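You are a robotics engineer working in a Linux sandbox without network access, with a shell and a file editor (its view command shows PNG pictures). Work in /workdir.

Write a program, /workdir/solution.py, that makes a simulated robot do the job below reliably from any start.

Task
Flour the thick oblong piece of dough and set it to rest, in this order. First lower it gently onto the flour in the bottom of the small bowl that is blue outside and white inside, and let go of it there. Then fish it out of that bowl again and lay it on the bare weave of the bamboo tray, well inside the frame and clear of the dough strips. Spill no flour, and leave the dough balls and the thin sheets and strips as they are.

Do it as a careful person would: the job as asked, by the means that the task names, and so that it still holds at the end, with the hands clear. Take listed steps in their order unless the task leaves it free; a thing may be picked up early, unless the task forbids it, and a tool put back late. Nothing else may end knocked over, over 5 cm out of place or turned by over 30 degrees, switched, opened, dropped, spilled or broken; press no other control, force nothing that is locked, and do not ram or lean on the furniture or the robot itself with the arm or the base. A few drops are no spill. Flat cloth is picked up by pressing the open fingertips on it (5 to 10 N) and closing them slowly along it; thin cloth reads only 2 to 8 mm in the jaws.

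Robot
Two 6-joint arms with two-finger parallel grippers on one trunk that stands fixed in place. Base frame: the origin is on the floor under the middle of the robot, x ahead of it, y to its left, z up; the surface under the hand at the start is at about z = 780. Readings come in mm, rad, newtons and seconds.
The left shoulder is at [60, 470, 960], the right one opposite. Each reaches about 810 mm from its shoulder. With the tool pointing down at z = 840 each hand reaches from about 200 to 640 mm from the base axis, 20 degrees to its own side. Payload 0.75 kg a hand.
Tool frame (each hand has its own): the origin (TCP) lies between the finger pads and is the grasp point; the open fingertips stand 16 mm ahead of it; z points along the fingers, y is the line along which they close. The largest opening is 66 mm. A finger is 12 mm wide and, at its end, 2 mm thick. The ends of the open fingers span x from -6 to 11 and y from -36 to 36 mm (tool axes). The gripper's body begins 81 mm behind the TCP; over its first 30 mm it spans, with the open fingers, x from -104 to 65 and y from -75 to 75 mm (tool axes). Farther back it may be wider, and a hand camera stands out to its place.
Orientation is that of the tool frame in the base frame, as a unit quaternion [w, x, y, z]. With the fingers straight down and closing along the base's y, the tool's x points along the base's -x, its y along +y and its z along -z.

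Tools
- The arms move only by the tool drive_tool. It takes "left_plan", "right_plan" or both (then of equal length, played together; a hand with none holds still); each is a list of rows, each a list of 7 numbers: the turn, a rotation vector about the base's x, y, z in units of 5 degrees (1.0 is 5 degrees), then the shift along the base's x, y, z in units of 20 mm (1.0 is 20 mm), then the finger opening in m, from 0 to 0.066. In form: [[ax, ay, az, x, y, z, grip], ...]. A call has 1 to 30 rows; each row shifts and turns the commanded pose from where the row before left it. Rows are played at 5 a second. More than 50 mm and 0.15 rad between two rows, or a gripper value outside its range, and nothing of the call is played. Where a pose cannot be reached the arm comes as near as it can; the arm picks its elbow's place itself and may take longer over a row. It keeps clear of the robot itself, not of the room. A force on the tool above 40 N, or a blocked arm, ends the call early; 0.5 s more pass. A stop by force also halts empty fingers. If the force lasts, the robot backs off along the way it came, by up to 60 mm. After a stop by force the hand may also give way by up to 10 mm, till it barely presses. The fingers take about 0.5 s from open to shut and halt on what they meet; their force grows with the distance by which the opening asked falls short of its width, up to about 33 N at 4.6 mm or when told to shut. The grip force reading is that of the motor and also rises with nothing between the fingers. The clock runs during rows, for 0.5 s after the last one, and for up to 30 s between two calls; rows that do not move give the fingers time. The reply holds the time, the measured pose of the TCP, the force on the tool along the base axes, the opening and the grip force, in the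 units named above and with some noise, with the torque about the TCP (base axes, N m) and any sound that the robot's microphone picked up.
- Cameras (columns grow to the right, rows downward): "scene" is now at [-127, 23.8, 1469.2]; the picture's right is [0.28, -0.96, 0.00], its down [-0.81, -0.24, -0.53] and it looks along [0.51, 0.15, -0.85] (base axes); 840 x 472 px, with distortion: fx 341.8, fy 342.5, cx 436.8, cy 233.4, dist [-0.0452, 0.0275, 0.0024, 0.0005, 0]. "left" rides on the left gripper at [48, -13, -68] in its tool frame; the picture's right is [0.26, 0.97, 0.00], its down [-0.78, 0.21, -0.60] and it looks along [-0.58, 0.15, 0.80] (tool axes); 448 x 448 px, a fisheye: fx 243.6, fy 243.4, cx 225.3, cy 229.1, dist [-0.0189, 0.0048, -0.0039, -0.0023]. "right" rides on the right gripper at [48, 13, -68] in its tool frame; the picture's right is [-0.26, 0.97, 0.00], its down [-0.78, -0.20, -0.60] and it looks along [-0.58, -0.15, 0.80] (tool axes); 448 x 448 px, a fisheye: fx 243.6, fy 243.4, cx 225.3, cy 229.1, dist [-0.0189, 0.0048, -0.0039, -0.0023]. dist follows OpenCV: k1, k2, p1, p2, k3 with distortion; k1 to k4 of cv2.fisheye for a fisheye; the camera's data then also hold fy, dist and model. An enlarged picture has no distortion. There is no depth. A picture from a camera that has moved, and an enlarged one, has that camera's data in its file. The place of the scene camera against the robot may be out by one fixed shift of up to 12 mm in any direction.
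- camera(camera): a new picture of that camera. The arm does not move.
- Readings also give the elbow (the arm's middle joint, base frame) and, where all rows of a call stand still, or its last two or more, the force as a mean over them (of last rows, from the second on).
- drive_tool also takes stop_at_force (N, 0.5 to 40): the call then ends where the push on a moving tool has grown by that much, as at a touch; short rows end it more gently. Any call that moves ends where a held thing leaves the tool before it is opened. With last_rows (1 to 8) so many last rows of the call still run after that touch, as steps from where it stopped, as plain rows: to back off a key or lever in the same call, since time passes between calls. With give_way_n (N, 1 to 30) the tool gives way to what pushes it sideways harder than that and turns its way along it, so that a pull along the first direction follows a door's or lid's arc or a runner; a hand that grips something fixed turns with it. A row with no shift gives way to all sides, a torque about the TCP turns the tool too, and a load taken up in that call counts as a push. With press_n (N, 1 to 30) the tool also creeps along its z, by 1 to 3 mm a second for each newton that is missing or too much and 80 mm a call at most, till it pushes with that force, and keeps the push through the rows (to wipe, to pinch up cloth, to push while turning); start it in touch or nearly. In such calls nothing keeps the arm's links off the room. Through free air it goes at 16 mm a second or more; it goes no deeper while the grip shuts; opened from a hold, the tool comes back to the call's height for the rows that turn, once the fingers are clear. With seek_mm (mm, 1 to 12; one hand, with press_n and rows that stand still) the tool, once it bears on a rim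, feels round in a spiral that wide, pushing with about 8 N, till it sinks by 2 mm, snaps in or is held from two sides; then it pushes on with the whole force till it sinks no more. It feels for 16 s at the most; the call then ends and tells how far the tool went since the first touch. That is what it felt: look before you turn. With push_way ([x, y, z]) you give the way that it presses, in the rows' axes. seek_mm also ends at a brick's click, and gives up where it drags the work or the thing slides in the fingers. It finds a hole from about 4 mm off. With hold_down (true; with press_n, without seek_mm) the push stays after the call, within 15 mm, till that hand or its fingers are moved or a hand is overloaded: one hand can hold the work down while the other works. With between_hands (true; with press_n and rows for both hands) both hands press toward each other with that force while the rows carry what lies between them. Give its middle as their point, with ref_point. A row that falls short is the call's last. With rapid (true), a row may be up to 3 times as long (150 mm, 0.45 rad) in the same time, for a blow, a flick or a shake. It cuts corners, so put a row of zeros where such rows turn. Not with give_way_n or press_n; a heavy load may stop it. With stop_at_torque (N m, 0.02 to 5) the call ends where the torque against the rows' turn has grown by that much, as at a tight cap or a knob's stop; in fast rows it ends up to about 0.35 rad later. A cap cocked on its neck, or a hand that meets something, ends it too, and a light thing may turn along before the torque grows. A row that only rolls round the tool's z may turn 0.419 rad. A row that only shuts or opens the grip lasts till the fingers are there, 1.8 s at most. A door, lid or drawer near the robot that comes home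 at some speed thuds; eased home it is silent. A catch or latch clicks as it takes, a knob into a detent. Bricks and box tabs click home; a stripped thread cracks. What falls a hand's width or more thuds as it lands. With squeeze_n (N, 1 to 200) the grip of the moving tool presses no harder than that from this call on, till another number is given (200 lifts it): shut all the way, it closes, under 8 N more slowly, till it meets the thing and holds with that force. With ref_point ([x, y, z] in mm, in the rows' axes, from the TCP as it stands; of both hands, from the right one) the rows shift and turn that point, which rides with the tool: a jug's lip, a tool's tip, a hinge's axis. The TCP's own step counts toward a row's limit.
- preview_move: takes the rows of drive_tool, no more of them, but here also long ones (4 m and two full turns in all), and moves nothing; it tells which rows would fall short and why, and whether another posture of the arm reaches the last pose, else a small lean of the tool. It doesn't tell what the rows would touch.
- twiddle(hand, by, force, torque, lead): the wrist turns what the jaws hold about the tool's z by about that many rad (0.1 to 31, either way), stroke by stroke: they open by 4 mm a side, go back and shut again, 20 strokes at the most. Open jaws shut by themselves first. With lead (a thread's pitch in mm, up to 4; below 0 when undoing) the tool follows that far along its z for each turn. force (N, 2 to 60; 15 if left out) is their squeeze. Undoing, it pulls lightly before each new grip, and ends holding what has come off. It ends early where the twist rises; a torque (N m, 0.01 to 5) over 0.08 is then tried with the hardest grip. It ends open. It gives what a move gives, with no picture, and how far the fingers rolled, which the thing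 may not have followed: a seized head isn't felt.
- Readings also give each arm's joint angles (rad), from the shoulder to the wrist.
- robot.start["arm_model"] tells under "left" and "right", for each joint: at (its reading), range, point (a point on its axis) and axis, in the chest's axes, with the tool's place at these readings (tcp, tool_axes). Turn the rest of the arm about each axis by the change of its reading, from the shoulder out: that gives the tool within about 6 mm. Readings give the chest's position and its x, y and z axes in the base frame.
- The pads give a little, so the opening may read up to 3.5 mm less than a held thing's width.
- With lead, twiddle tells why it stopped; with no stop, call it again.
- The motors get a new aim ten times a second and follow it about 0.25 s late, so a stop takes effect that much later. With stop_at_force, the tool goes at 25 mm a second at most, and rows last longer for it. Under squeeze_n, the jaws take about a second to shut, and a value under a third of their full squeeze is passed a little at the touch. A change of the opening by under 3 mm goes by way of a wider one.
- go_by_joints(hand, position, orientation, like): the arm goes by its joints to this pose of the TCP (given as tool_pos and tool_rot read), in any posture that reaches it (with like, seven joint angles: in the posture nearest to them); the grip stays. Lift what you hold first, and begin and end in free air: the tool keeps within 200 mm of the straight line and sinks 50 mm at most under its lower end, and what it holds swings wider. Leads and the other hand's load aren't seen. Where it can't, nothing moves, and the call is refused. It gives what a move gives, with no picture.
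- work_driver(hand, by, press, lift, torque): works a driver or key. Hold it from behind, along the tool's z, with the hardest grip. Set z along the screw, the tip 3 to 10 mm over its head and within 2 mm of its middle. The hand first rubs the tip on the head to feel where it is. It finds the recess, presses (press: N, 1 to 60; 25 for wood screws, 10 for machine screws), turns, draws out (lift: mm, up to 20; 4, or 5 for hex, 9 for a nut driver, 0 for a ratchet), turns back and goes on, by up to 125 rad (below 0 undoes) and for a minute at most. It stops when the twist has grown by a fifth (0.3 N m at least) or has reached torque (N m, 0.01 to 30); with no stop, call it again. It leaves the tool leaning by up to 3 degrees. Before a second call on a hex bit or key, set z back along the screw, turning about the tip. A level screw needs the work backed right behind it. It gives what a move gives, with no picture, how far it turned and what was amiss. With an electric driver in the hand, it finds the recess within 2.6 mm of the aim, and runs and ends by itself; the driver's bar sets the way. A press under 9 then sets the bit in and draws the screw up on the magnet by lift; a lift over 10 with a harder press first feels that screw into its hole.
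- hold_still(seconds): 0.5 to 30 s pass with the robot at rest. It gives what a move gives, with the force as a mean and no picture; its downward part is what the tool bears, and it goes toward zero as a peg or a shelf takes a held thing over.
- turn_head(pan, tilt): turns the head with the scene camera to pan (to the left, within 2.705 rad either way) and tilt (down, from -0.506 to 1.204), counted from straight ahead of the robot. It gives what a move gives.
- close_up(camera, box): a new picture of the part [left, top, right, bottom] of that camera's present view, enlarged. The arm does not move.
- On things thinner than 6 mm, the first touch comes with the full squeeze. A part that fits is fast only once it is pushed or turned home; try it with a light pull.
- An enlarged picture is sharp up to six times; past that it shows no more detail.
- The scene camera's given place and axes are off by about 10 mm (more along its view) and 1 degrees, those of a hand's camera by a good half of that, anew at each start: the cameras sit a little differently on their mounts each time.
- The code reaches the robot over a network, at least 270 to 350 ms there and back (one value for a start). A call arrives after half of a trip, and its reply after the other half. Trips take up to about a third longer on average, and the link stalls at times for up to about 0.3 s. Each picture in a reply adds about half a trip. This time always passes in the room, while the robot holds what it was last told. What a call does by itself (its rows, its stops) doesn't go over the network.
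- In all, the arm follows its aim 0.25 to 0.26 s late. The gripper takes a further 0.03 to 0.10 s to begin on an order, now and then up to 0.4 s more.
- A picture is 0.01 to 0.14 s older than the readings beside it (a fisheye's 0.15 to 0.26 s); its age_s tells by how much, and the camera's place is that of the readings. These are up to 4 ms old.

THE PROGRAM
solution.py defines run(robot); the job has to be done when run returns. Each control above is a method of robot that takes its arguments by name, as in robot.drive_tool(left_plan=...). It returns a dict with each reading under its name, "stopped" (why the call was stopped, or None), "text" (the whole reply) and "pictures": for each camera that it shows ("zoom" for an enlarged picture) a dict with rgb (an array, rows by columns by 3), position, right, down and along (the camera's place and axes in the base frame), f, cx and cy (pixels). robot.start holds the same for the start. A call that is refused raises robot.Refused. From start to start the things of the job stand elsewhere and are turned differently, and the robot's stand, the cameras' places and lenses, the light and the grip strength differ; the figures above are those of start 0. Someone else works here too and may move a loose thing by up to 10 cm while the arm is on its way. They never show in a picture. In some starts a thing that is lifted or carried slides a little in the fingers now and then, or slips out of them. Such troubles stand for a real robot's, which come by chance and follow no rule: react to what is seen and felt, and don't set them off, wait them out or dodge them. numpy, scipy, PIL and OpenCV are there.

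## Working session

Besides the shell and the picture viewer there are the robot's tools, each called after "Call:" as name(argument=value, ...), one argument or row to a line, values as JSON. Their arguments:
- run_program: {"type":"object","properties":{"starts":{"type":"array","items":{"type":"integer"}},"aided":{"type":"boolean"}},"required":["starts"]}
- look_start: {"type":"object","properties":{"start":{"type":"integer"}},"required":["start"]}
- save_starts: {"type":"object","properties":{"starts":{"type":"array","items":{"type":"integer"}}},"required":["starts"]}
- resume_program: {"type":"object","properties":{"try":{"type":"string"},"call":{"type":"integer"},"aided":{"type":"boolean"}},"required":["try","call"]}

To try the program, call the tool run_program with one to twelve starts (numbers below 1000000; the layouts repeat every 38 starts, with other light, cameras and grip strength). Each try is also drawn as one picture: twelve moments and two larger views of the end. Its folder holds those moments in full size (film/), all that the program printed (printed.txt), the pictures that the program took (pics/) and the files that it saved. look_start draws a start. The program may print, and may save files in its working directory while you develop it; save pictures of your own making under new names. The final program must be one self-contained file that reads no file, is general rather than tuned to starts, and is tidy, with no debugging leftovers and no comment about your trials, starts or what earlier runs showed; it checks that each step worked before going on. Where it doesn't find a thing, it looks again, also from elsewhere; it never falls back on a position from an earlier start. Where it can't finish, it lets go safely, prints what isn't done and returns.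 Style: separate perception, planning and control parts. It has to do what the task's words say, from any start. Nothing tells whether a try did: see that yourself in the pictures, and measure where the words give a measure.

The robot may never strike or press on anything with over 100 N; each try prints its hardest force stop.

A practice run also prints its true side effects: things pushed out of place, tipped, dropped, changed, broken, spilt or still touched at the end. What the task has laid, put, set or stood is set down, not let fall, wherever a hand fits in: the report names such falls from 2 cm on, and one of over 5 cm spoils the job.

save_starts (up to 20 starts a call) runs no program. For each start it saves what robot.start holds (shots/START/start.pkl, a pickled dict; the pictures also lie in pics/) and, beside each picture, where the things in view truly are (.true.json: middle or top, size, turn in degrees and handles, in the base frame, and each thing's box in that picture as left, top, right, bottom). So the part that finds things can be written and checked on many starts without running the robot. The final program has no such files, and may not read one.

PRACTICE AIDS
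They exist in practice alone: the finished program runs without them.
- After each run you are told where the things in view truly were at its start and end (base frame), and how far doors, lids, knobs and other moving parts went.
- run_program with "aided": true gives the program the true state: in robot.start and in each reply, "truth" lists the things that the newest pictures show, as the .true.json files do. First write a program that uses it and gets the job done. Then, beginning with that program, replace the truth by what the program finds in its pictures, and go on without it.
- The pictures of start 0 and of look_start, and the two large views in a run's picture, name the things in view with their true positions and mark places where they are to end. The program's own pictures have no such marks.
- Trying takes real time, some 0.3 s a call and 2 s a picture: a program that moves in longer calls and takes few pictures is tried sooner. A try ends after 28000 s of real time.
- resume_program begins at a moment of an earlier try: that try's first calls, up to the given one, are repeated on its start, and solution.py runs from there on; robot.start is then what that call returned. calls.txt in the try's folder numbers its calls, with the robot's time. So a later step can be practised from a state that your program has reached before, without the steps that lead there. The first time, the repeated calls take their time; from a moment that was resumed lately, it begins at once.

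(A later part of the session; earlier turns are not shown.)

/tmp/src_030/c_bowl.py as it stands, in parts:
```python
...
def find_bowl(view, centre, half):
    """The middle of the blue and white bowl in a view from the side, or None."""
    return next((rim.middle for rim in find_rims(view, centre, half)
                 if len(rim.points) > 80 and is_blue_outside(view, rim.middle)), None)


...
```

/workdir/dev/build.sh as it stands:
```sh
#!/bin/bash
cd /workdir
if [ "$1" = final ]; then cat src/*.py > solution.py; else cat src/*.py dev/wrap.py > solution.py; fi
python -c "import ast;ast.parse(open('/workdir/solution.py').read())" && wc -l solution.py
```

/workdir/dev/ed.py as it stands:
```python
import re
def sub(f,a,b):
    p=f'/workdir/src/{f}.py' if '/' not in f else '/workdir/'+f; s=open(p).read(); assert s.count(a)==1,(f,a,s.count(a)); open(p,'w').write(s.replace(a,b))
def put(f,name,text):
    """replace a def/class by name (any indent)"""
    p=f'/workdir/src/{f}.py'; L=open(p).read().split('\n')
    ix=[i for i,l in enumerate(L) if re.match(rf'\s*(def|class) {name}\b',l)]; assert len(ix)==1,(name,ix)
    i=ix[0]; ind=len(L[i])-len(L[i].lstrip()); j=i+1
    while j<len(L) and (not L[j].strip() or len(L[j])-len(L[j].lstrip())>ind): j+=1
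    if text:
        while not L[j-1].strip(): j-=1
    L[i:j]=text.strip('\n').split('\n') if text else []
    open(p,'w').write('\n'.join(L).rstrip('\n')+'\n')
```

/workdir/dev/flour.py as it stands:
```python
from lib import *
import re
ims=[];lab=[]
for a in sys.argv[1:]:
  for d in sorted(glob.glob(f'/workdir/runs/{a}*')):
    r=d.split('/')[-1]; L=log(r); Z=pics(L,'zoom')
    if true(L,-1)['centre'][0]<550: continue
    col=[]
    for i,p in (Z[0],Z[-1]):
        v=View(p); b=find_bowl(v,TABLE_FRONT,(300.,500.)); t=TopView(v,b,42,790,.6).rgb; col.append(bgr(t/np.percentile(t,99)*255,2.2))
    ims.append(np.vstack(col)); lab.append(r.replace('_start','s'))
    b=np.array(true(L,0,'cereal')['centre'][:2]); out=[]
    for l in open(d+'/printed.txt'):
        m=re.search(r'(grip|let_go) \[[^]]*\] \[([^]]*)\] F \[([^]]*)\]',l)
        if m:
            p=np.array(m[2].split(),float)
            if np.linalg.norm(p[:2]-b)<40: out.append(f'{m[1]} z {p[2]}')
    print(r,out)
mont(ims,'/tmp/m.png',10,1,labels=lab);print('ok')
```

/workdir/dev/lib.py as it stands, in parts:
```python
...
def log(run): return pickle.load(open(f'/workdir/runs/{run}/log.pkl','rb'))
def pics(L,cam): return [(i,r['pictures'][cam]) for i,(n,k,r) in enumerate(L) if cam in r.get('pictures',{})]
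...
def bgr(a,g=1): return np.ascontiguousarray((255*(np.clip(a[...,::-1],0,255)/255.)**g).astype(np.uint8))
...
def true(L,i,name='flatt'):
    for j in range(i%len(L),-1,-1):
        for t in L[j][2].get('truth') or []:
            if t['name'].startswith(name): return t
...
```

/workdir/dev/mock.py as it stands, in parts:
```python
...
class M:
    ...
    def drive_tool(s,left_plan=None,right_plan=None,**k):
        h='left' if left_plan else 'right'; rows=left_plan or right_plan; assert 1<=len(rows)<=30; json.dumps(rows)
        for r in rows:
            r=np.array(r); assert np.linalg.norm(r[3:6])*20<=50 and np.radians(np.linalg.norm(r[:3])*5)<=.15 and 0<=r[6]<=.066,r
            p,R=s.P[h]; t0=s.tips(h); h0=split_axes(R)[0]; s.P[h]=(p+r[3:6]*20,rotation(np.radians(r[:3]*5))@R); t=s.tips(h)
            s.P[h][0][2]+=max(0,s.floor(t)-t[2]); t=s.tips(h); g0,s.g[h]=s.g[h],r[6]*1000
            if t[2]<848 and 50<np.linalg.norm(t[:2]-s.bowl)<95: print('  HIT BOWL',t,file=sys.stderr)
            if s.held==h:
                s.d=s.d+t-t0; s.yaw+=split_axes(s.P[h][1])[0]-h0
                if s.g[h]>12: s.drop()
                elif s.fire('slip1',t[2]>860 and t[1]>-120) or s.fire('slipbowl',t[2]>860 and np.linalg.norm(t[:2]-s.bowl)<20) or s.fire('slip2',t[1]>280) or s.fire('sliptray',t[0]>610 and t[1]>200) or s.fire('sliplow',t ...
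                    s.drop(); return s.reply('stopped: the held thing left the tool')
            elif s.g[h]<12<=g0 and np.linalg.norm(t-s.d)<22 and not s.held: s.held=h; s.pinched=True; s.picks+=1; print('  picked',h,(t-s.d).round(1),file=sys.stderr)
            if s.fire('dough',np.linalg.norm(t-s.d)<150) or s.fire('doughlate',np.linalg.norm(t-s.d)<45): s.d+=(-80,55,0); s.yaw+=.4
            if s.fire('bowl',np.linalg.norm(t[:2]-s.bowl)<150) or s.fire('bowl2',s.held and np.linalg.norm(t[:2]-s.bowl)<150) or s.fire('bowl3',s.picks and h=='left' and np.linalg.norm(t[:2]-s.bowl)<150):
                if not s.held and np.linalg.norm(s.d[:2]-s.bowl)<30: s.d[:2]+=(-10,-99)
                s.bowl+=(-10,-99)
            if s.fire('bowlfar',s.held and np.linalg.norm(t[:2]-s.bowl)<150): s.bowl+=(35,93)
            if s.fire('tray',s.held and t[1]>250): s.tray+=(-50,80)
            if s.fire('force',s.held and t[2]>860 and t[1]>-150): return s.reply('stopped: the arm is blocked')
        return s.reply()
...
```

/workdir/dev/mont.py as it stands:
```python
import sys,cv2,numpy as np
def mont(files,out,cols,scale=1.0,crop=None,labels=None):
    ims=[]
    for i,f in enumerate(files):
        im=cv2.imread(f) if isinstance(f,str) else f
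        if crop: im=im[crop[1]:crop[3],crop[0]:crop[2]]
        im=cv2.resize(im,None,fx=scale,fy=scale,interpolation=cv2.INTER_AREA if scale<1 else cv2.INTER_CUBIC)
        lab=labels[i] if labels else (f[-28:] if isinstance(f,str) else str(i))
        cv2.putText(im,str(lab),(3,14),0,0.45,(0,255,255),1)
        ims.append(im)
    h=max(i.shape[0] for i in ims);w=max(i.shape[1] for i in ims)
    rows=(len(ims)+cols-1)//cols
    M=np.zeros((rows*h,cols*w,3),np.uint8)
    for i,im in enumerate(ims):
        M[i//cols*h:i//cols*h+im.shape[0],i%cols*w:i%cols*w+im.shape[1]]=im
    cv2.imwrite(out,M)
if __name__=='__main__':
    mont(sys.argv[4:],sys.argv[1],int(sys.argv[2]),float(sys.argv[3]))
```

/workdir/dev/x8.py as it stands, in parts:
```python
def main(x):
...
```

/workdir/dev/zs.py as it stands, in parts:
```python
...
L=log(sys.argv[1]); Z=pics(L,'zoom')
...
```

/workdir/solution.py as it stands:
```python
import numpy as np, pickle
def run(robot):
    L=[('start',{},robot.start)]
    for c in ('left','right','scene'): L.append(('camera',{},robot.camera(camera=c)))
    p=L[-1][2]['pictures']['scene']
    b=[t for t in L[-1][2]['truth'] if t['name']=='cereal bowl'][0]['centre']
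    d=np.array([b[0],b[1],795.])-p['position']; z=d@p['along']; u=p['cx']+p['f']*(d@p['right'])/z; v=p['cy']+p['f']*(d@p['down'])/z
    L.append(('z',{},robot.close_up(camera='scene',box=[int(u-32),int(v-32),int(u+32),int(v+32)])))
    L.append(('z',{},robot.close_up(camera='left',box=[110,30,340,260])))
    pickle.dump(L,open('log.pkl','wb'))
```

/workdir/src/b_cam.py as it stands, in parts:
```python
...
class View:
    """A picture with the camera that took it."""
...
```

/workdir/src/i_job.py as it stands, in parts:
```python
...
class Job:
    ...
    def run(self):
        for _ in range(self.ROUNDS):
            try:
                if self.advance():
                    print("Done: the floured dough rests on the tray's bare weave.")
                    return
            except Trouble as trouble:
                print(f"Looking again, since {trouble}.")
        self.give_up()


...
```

Call:
resume_program(
  try="054_start24",
  call=109,
  aided=true,
)

```text
start 24: the program ran to its end; ended at 195 s after 5 calls; force stops 0; side effects: none; picture: runs/056_start24/film.png
truly, at the start (base frame, mm): flattened dough piece middle [427.0, -215.0, 784.0]; cereal bowl middle [376.0, 146.0, 814.0], turned -96.0 degrees; bamboo tray middle [730.0, 422.0, 796.0], turned -90.0 degrees; floury dough bowl middle [608.0, 58.0, 827.0], turned -90.0 degrees; dough lump middle [616.0, 74.0, 827.0]; purple spatula middle [522.0, -296.0, 784.0], turned -151.0 degrees
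truly, at the end (base frame, mm): flattened dough piece middle [370.0, 141.0, 805.0]; cereal bowl middle [376.0, 146.0, 814.0], turned -96.0 degrees; bamboo tray middle [730.0, 422.0, 796.0], turned -90.0 degrees; floury dough bowl middle [608.0, 58.0, 827.0], turned -90.0 degrees; dough lump middle [616.0, 74.0, 827.0]; pasta machine crank middle [503.0, -495.0, 871.0], turned to -0.0 degrees (shut 0.0, open 360.0); left wide noodle roller middle [563.0, -600.0, 887.0], turned to 0.0 degrees (shut 0.0, open 360.0); right wide noodle roller middle [562.0, -617.0, 887.0], turned to 0.0 degrees (shut 0.0, open 360.0); plain roller middle [566.0, -548.0, 880.0], turned to -0.0 degrees (shut 0.0, open 360.0); left fine noodle roller middle [561.0, -635.0, 887.0], turned to 0.0 degrees (shut 0.0, open 360.0); right fine noodle roller middle [560.0, -652.0, 887.0], turned to 0.0 degrees (shut 0.0, open 360.0); thickness dial middle [668.0, -536.0, 880.0], turned to 45.0 degrees (shut 0.0, open 270.0)
truly, parts that move: pasta machine crank turns from 0 (shut) to 360 (open) degrees: -0 at the start, -0 to -0 on the way, -0 at the end; plain roller turns from 0 (shut) to 360 (open) degrees: -0 at the start, -0 to -0 on the way, -0 at the end; thickness dial turns from 0 (shut) to 270 (open) degrees: 45 at the start, 45 to 45 on the way, 45 at the end; left wide noodle roller turns from 0 (shut) to 360 (open) degrees: 0 at the start, 0 to 0 on the way, 0 at the end; right wide noodle roller turns from 0 (shut) to 360 (open) degrees: 0 at the start, 0 to 0 on the way, 0 at the end; left fine noodle roller turns from 0 (shut) to 360 (open) degrees: 0 at the start, 0 to 0 on the way, 0 at the end; right fine noodle roller turns from 0 (shut) to 360 (open) degrees: 0 at the start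, 0 to 0 on the way, 0 at the end
```

```bash
cd /workdir/dev && cat > mky.py <<'E'
# mky.py run side 'body'  ; R(i) replays call i
from lib import *
r,side,body=sys.argv[1:4]; L=log(r); import re
bw=find_bowl(View(L[5][2]['pictures']['zoom']),TABLE_FRONT,(300.,500.))
C={int(i):(L[int(i)][0],L[int(i)][1]) for i in re.findall(r'R\((\d+)',body)}
open('/workdir/solution.py','w').write(open('y_base.py').read()+f"\nSIDE={side!r}\nBW={bw.tolist()}\nC={C!r}\ndef main(go,z,hold,S):\n    jaw=S['jaw']\n    def R(i):\n        S['r']=r=getattr(S['robot'],C[i][0])(**C[i][1]); print(i,r[SIDE+'_tool_pos'],r[SIDE+'_finger_gap'],r[SIDE+'_finger_force'],r['stopped'])\n    {body}\n")
E
python mky.py 054_start24 left "z('a',1,1);R(110);z('b',1,1);R(111);z('c',1,1);R(112);z('d',1,1);R(113);z('e',1,1)"; cat zs.py
```

```text
from lib import *
L=log(sys.argv[1]); Z=pics(L,'zoom')
def cr(a):
    h,w=a.shape[:2]; return a if w==h else a[:,(w-h)//2:(w+h)//2]
mont([cv2.resize(bgr(cr(p['rgb'])),(448,448)) for i,p in Z],'/tmp/m.png',int(sys.argv[3]) if len(sys.argv)>3 else 5,float(sys.argv[2]) if len(sys.argv)>2 else .6,labels=[f'{L[i][0]}' for i,p in Z])
```

Call:
resume_program(
  try="054_start24",
  call=109,
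  aided=true,
)

```text
start 24: the program ran to its end; ended at 205 s after 15 calls; force stops 0; side effects: dough piece is still touched; picture: runs/057_start24/film.png
truly, at the start (base frame, mm): flattened dough piece middle [427.0, -215.0, 784.0]; cereal bowl middle [376.0, 146.0, 814.0], turned -96.0 degrees; bamboo tray middle [730.0, 422.0, 796.0], turned -90.0 degrees; floury dough bowl middle [608.0, 58.0, 827.0], turned -90.0 degrees; dough lump middle [616.0, 74.0, 827.0]; purple spatula middle [522.0, -296.0, 784.0], turned -151.0 degrees
truly, at the end (base frame, mm): flattened dough piece middle [376.0, 134.0, 876.0]; cereal bowl middle [376.0, 146.0, 814.0], turned -96.0 degrees; bamboo tray middle [730.0, 422.0, 796.0], turned -90.0 degrees; floury dough bowl middle [608.0, 58.0, 827.0], turned -90.0 degrees; dough lump middle [616.0, 74.0, 827.0]; pasta machine crank middle [503.0, -495.0, 871.0], turned to -0.0 degrees (shut 0.0, open 360.0); left wide noodle roller middle [563.0, -600.0, 887.0], turned to 0.0 degrees (shut 0.0, open 360.0); right wide noodle roller middle [562.0, -617.0, 887.0], turned to 0.0 degrees (shut 0.0, open 360.0); plain roller middle [566.0, -548.0, 880.0], turned to -0.0 degrees (shut 0.0, open 360.0); left fine noodle roller middle [561.0, -635.0, 887.0], turned to 0.0 degrees (shut 0.0, open 360.0); right fine noodle roller middle [560.0, -652.0, 887.0], turned to 0.0 degrees (shut 0.0, open 360.0); thickness dial middle [668.0, -536.0, 880.0], turned to 45.0 degrees (shut 0.0, open 270.0)
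truly, parts that move: pasta machine crank turns from 0 (shut) to 360 (open) degrees: -0 at the start, -0 to -0 on the way, -0 at the end; left wide noodle roller turns from 0 (shut) to 360 (open) degrees: 0 at the start, 0 to 0 on the way, 0 at the end; right wide noodle roller turns from 0 (shut) to 360 (open) degrees: 0 at the start, 0 to 0 on the way, 0 at the end; plain roller turns from 0 (shut) to 360 (open) degrees: -0 at the start, -0 to -0 on the way, -0 at the end; left fine noodle roller turns from 0 (shut) to 360 (open) degrees: 0 at the start, 0 to 0 on the way, 0 at the end; right fine noodle roller turns from 0 (shut) to 360 (open) degrees: 0 at the start, 0 to 0 on the way, 0 at the end; thickness dial turns from 0 (shut) to 270 (open) degrees: 45 at the start, 45 to 45 on the way, 45 at the end
```

```bash
cd /workdir/dev && grep -v '^$' ../runs/057_start24/printed.txt; python - <<'E'
from lib import *
L=log('057_start24'); Z=pics(L,'zoom')
a=[cv2.resize(bgr(p['rgb'],1.5),(280,280)) for i,p in Z[0::2]]; b=[cv2.resize(bgr(p['rgb'][:,184:656],1.5),(280,280)) for i,p in Z[1::2]]
cv2.imwrite('/tmp/m.png',np.vstack([np.hstack(a),np.hstack(b)]))
E
```

```text
   D [370.0, 141.0, 805.0] 829.0
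110 [374.2, 144.7, 816.2] 17.3 0.0 None
   D [370.0, 141.0, 805.0] 829.0
111 [376.3, 142.2, 825.0] 5.4 1.5 None
   D [372.0, 138.0, 812.0] 837.0
112 [379.8, 138.6, 865.8] 5.4 0.8 None
   D [375.0, 134.0, 852.0] 878.0
113 [380.4, 138.7, 889.1] 5.4 1.3 None
   D [376.0, 134.0, 876.0] 902.0
```

View /tmp/m.png

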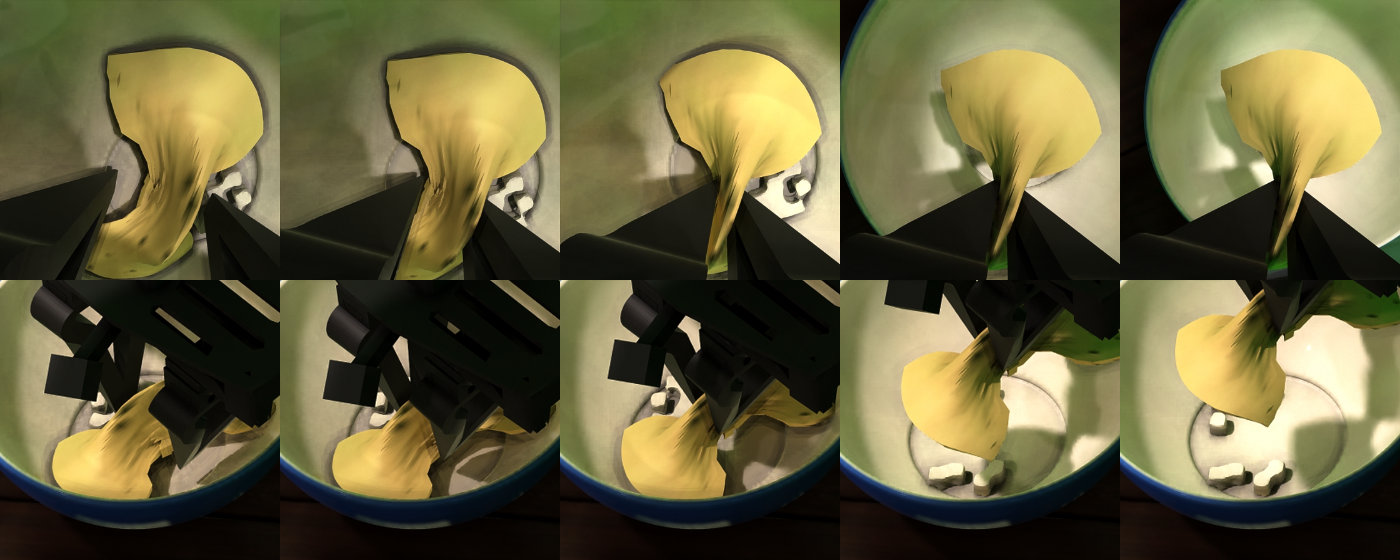

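```bash
cd /workdir/dev && python mky.py 054_start24 left "R(110);R(111);R(112);R(113);R(114);z('e',1,1)"
```

```text
(no output)
```

Call:
resume_program(
  try="054_start24",
  call=109,
)

```text
start 24: the program ran to its end; ended at 204 s after 8 calls; force stops 0; side effects: dough piece is still touched; picture: runs/058_start24/film.png
truly, at the start (base frame, mm): flattened dough piece middle [427.0, -215.0, 784.0]; cereal bowl middle [376.0, 146.0, 814.0], turned -96.0 degrees; bamboo tray middle [730.0, 422.0, 796.0], turned -90.0 degrees; floury dough bowl middle [608.0, 58.0, 827.0], turned -90.0 degrees; dough lump middle [616.0, 74.0, 827.0]; purple spatula middle [522.0, -296.0, 784.0], turned -151.0 degrees
truly, at the end (base frame, mm): flattened dough piece middle [380.0, 343.0, 882.0]; cereal bowl middle [376.0, 146.0, 814.0], turned -96.0 degrees; bamboo tray middle [730.0, 422.0, 796.0], turned -90.0 degrees; pasta machine crank middle [503.0, -495.0, 871.0], turned to -0.0 degrees (shut 0.0, open 360.0); left wide noodle roller middle [563.0, -600.0, 887.0], turned to 0.0 degrees (shut 0.0, open 360.0); right wide noodle roller middle [562.0, -617.0, 887.0], turned to 0.0 degrees (shut 0.0, open 360.0); plain roller middle [566.0, -548.0, 880.0], turned to -0.0 degrees (shut 0.0, open 360.0); left fine noodle roller middle [561.0, -635.0, 887.0], turned to 0.0 degrees (shut 0.0, open 360.0); right fine noodle roller middle [560.0, -652.0, 887.0], turned to 0.0 degrees (shut 0.0, open 360.0); dough lump middle [616.0, 74.0, 827.0]; floury dough bowl middle [608.0, 58.0, 827.0], turned -90.0 degrees; thickness dial middle [668.0, -536.0, 880.0], turned to 45.0 degrees (shut 0.0, open 270.0)
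truly, parts that move: pasta machine crank turns from 0 (shut) to 360 (open) degrees: -0 at the start, -0 to -0 on the way, -0 at the end; left wide noodle roller turns from 0 (shut) to 360 (open) degrees: 0 at the start, 0 to 0 on the way, 0 at the end; right wide noodle roller turns from 0 (shut) to 360 (open) degrees: 0 at the start, 0 to 0 on the way, 0 at the end; plain roller turns from 0 (shut) to 360 (open) degrees: -0 at the start, -0 to -0 on the way, -0 at the end; left fine noodle roller turns from 0 (shut) to 360 (open) degrees: 0 at the start, 0 to 0 on the way, 0 at the end; right fine noodle roller turns from 0 (shut) to 360 (open) degrees: 0 at the start, 0 to 0 on the way, 0 at the end; thickness dial turns from 0 (shut) to 270 (open) degrees: 45 at the start, 45 to 45 on the way, 45 at the end
```

```bash
cd /workdir/dev && python mky.py 054_start24 left "R(110);R(111);R(112);R(113);R(114);R(115);R(117);z('a',0,1);R(118);R(119);R(120);R(121);R(122);R(123);z('b',0,1);R(124);z('c',0,1);go(30,66);z('d',0,1);go(30,66,4,0,60);z('e',0,1)"
```

```text
(no output)
```

Call:
resume_program(
  try="054_start24",
  call=109,
)

```text
start 24: the program ran to its end; ended at 225 s after 22 calls; force stops 0; side effects: none; picture: runs/059_start24/film.png
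truly, at the start (base frame, mm): flattened dough piece middle [427.0, -215.0, 784.0]; cereal bowl middle [376.0, 146.0, 814.0], turned -96.0 degrees; bamboo tray middle [730.0, 422.0, 796.0], turned -90.0 degrees; floury dough bowl middle [608.0, 58.0, 827.0], turned -90.0 degrees; dough lump middle [616.0, 74.0, 827.0]; purple spatula middle [522.0, -296.0, 784.0], turned -151.0 degrees
truly, at the end (base frame, mm): flattened dough piece middle [678.0, 498.0, 799.0]; cereal bowl middle [376.0, 146.0, 814.0], turned -96.0 degrees; bamboo tray middle [730.0, 422.0, 796.0], turned -90.0 degrees; rolling pin middle [710.0, 735.0, 808.0], turned 0.0 degrees; rested dough strip middle [863.0, 396.0, 791.0], its own corners [[785.0, 411.0, 790.0], [784.0, 384.0, 791.0], [942.0, 381.0, 791.0], [942.0, 407.0, 791.0]], 100% lying open; rested dough strip middle [852.0, 358.0, 791.0], its own corners [[764.0, 372.0, 790.0], [764.0, 341.0, 791.0], [941.0, 344.0, 791.0], [940.0, 375.0, 791.0]], 100% lying open; pasta machine crank middle [503.0, -495.0, 871.0], turned to -0.0 degrees (shut 0.0, open 360.0); rested dough strip middle [867.0, 320.0, 791.0], its own corners [[793.0, 333.0, 791.0], [793.0, 308.0, 790.0], [942.0, 306.0, 790.0], [942.0, 332.0, 790.0]], 100% lying open; left wide noodle roller middle [563.0, -600.0, 887.0], turned to 0.0 degrees (shut 0.0, open 360.0); right wide noodle roller middle [562.0, -617.0, 887.0], turned to 0.0 degrees (shut 0.0, open 360.0); plain roller middle [566.0, -548.0, 880.0], turned to -0.0 degrees (shut 0.0, open 360.0); left fine noodle roller middle [561.0, -635.0, 887.0], turned to 0.0 degrees (shut 0.0, open 360.0); rested dough strip middle [856.0, 282.0, 791.0], its own corners [[774.0, 300.0, 791.0], [773.0, 271.0, 791.0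], [939.0, 264.0, 790.0], [940.0, 293.0, 791.0]], 100% lying open; right fine noodle roller middle [560.0, -652.0, 887.0], turned to 0.0 degrees (shut 0.0, open 360.0); steel mixing bowl middle [600.0, 925.0, 842.0], turned -90.0 degrees; thickness dial middle [668.0, -536.0, 880.0], turned to 45.0 degrees (shut 0.0, open 270.0)
truly, parts that move: pasta machine crank turns from 0 (shut) to 360 (open) degrees: -0 at the start, -0 to -0 on the way, -0 at the end; left wide noodle roller turns from 0 (shut) to 360 (open) degrees: 0 at the start, 0 to 0 on the way, 0 at the end; right wide noodle roller turns from 0 (shut) to 360 (open) degrees: 0 at the start, 0 to 0 on the way, 0 at the end; plain roller turns from 0 (shut) to 360 (open) degrees: -0 at the start, -0 to -0 on the way, -0 at the end; left fine noodle roller turns from 0 (shut) to 360 (open) degrees: 0 at the start, 0 to 0 on the way, 0 at the end; right fine noodle roller turns from 0 (shut) to 360 (open) degrees: 0 at the start, 0 to 0 on the way, 0 at the end; thickness dial turns from 0 (shut) to 270 (open) degrees: 45 at the start, 45 to 45 on the way, 45 at the end
```

```bash
cd /workdir/dev && python zs.py 059_start24 .62 5
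```

```text
(no output)
```

View /tmp/m.png

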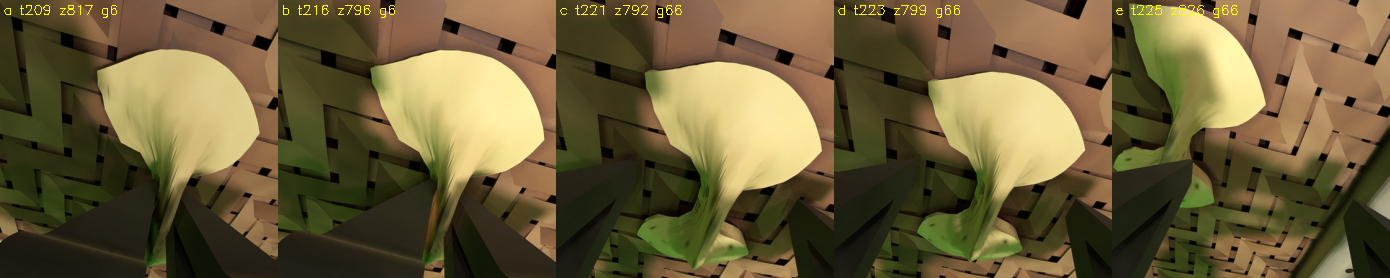

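```bash
cd /workdir/dev && python mky.py 054_start24 left "R(110);R(111);R(112);R(113);R(114);go(120,2.5,6);rb=S['robot']
    for k in range(3):
        S['r']=r=rb.drive_tool(left_plan=[[-.9,.35,0,0,0,0,.0025]]*7); print(r['left_tool_rot'],r['left_finger_gap'],r['stopped'])
        p=rb.camera(camera='scene')['pictures']['scene']; d=np.array(r['left_tool_pos'])-p['position']; zz=d@p['along']; u=p['cx']+p['f']*(d@p['right'])/zz; v=p['cy']+p['f']*(d@p['down'])/zz
        import cv2; cv2.imwrite(f'u{k}.png',rb.close_up(camera='scene',box=[int(u-60),int(v-34),int(u+60),int(v+34)])['pictures']['zoom']['rgb'][...,::-1])"
```

```text
(no output)
```

Call:
resume_program(
  try="054_start24",
  call=109,
)

```text
start 24: the program ran to its end; ended at 215 s after 16 calls; force stops 0; side effects: dough piece is still touched; picture: runs/060_start24/film.png
truly, at the start (base frame, mm): flattened dough piece middle [427.0, -215.0, 784.0]; cereal bowl middle [376.0, 146.0, 814.0], turned -96.0 degrees; bamboo tray middle [730.0, 422.0, 796.0], turned -90.0 degrees; floury dough bowl middle [608.0, 58.0, 827.0], turned -90.0 degrees; dough lump middle [616.0, 74.0, 827.0]; purple spatula middle [522.0, -296.0, 784.0], turned -151.0 degrees
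truly, at the end (base frame, mm): flattened dough piece middle [382.0, 334.0, 1020.0]; cereal bowl middle [376.0, 146.0, 814.0], turned -96.0 degrees; bamboo tray middle [730.0, 422.0, 796.0], turned -90.0 degrees; pasta machine crank middle [503.0, -495.0, 871.0], turned to -0.0 degrees (shut 0.0, open 360.0); left wide noodle roller middle [563.0, -600.0, 887.0], turned to 0.0 degrees (shut 0.0, open 360.0); right wide noodle roller middle [562.0, -617.0, 887.0], turned to 0.0 degrees (shut 0.0, open 360.0); plain roller middle [566.0, -548.0, 880.0], turned to -0.0 degrees (shut 0.0, open 360.0); left fine noodle roller middle [561.0, -635.0, 887.0], turned to 0.0 degrees (shut 0.0, open 360.0); right fine noodle roller middle [560.0, -652.0, 887.0], turned to 0.0 degrees (shut 0.0, open 360.0); dough lump middle [616.0, 74.0, 827.0]; thickness dial middle [668.0, -536.0, 880.0], turned to 45.0 degrees (shut 0.0, open 270.0); floury dough bowl middle [608.0, 58.0, 827.0], turned -90.0 degrees
truly, parts that move: pasta machine crank turns from 0 (shut) to 360 (open) degrees: -0 at the start, -0 to -0 on the way, -0 at the end; left wide noodle roller turns from 0 (shut) to 360 (open) degrees: 0 at the start, 0 to 0 on the way, 0 at the end; right wide noodle roller turns from 0 (shut) to 360 (open) degrees: 0 at the start, 0 to 0 on the way, 0 at the end; plain roller turns from 0 (shut) to 360 (open) degrees: -0 at the start, -0 to -0 on the way, -0 at the end; left fine noodle roller turns from 0 (shut) to 360 (open) degrees: 0 at the start, 0 to 0 on the way, 0 at the end; right fine noodle roller turns from 0 (shut) to 360 (open) degrees: 0 at the start, 0 to 0 on the way, 0 at the end; thickness dial turns from 0 (shut) to 270 (open) degrees: 45 at the start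, 45 to 45 on the way, 45 at the end
```

```bash
cd /workdir/dev && grep -v '^$' ../runs/060_start24/printed.txt | tail -3; python - <<'E'
from lib import *
mont([cv2.imread(f'/workdir/runs/060_start24/u{k}.png')[:,150:700] for k in range(3)],'/tmp/m.png',3,.8)
E
```

```text
[-0.059, 0.173, 0.949, -0.258] 5.6 None
[-0.112, 0.155, 0.833, -0.52] 5.6 None
[0.151, -0.122, -0.644, 0.74] 5.6 None
```

View /tmp/m.png

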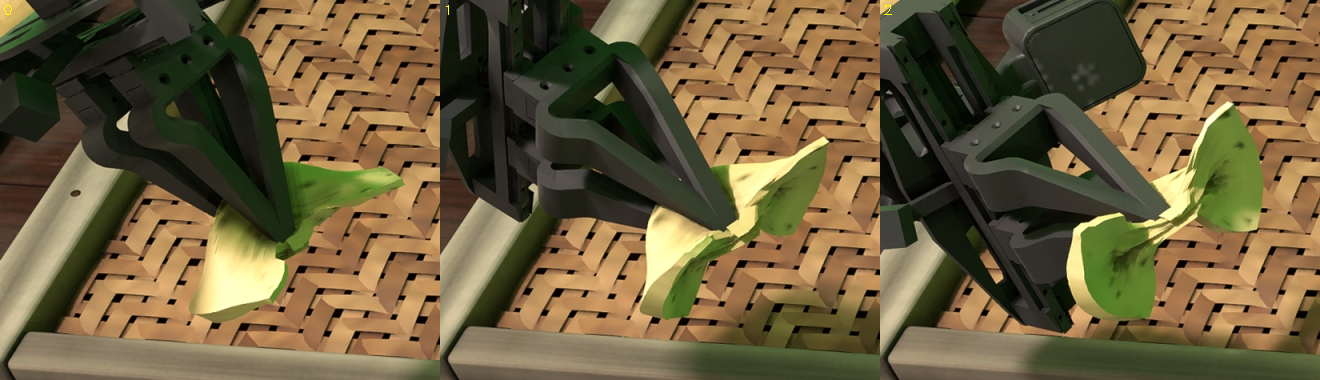

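```bash
cd /workdir/dev && python - <<'E'
from ed import *
sub('dev/flour.py',"    if true(L,-1)['centre'][0]<550: continue\n","")
sub('dev/flour.py',"b=np.array(true(L,0,'cereal')['centre'][:2]); out=[]","out=[]")
sub('dev/flour.py',"out.append(f'{m[1]} z {p[2]}')","out.append(f'{m[1][0]}{p[2]:.0f}')")
sub('dev/flour.py',"print(r,out)","print(r[9:],*out,end='; ')")
sub('dev/flour.py',"'/tmp/m.png',10,1,","'/tmp/m.png',12,.8,")
E
cat > gp.py <<'E'
from lib import *
for a in sys.argv[1:]:
  for d in sorted(glob.glob(f'/workdir/runs/{a}*')):
    r=d.split('/')[-1]; L=log(r); out=[]; cur=[]
    for i,(n,k,rep) in enumerate(L):
        if n!='drive_tool': continue
        h='left' if 'left_plan' in k else 'right'; g=k[h+'_plan'][-1][6]*1000
        if g<12: cur.append((rep[h+'_finger_gap'],rep[h+'_finger_force']))
        elif cur: c=np.array(cur); out.append(f"{h[0]} {c[0,0]:.0f}>{c[-1,0]:.0f}"+(f' F{c[:,1].max():.0f}' if c[:,1].max()>8 else '')); cur=[]
    t=[l.strip().replace('Looking again, since ','') for l in open(d+'/printed.txt') if l.startswith(('Look','Not','Trace')) or 'SOUND' in l or ('STOP' in l and 'left the tool' not in l)]
    print(r,' | '.join(out),*[x[:90] for x in t[:6]])
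E
bash build.sh
```

```text
1346 solution.py
```

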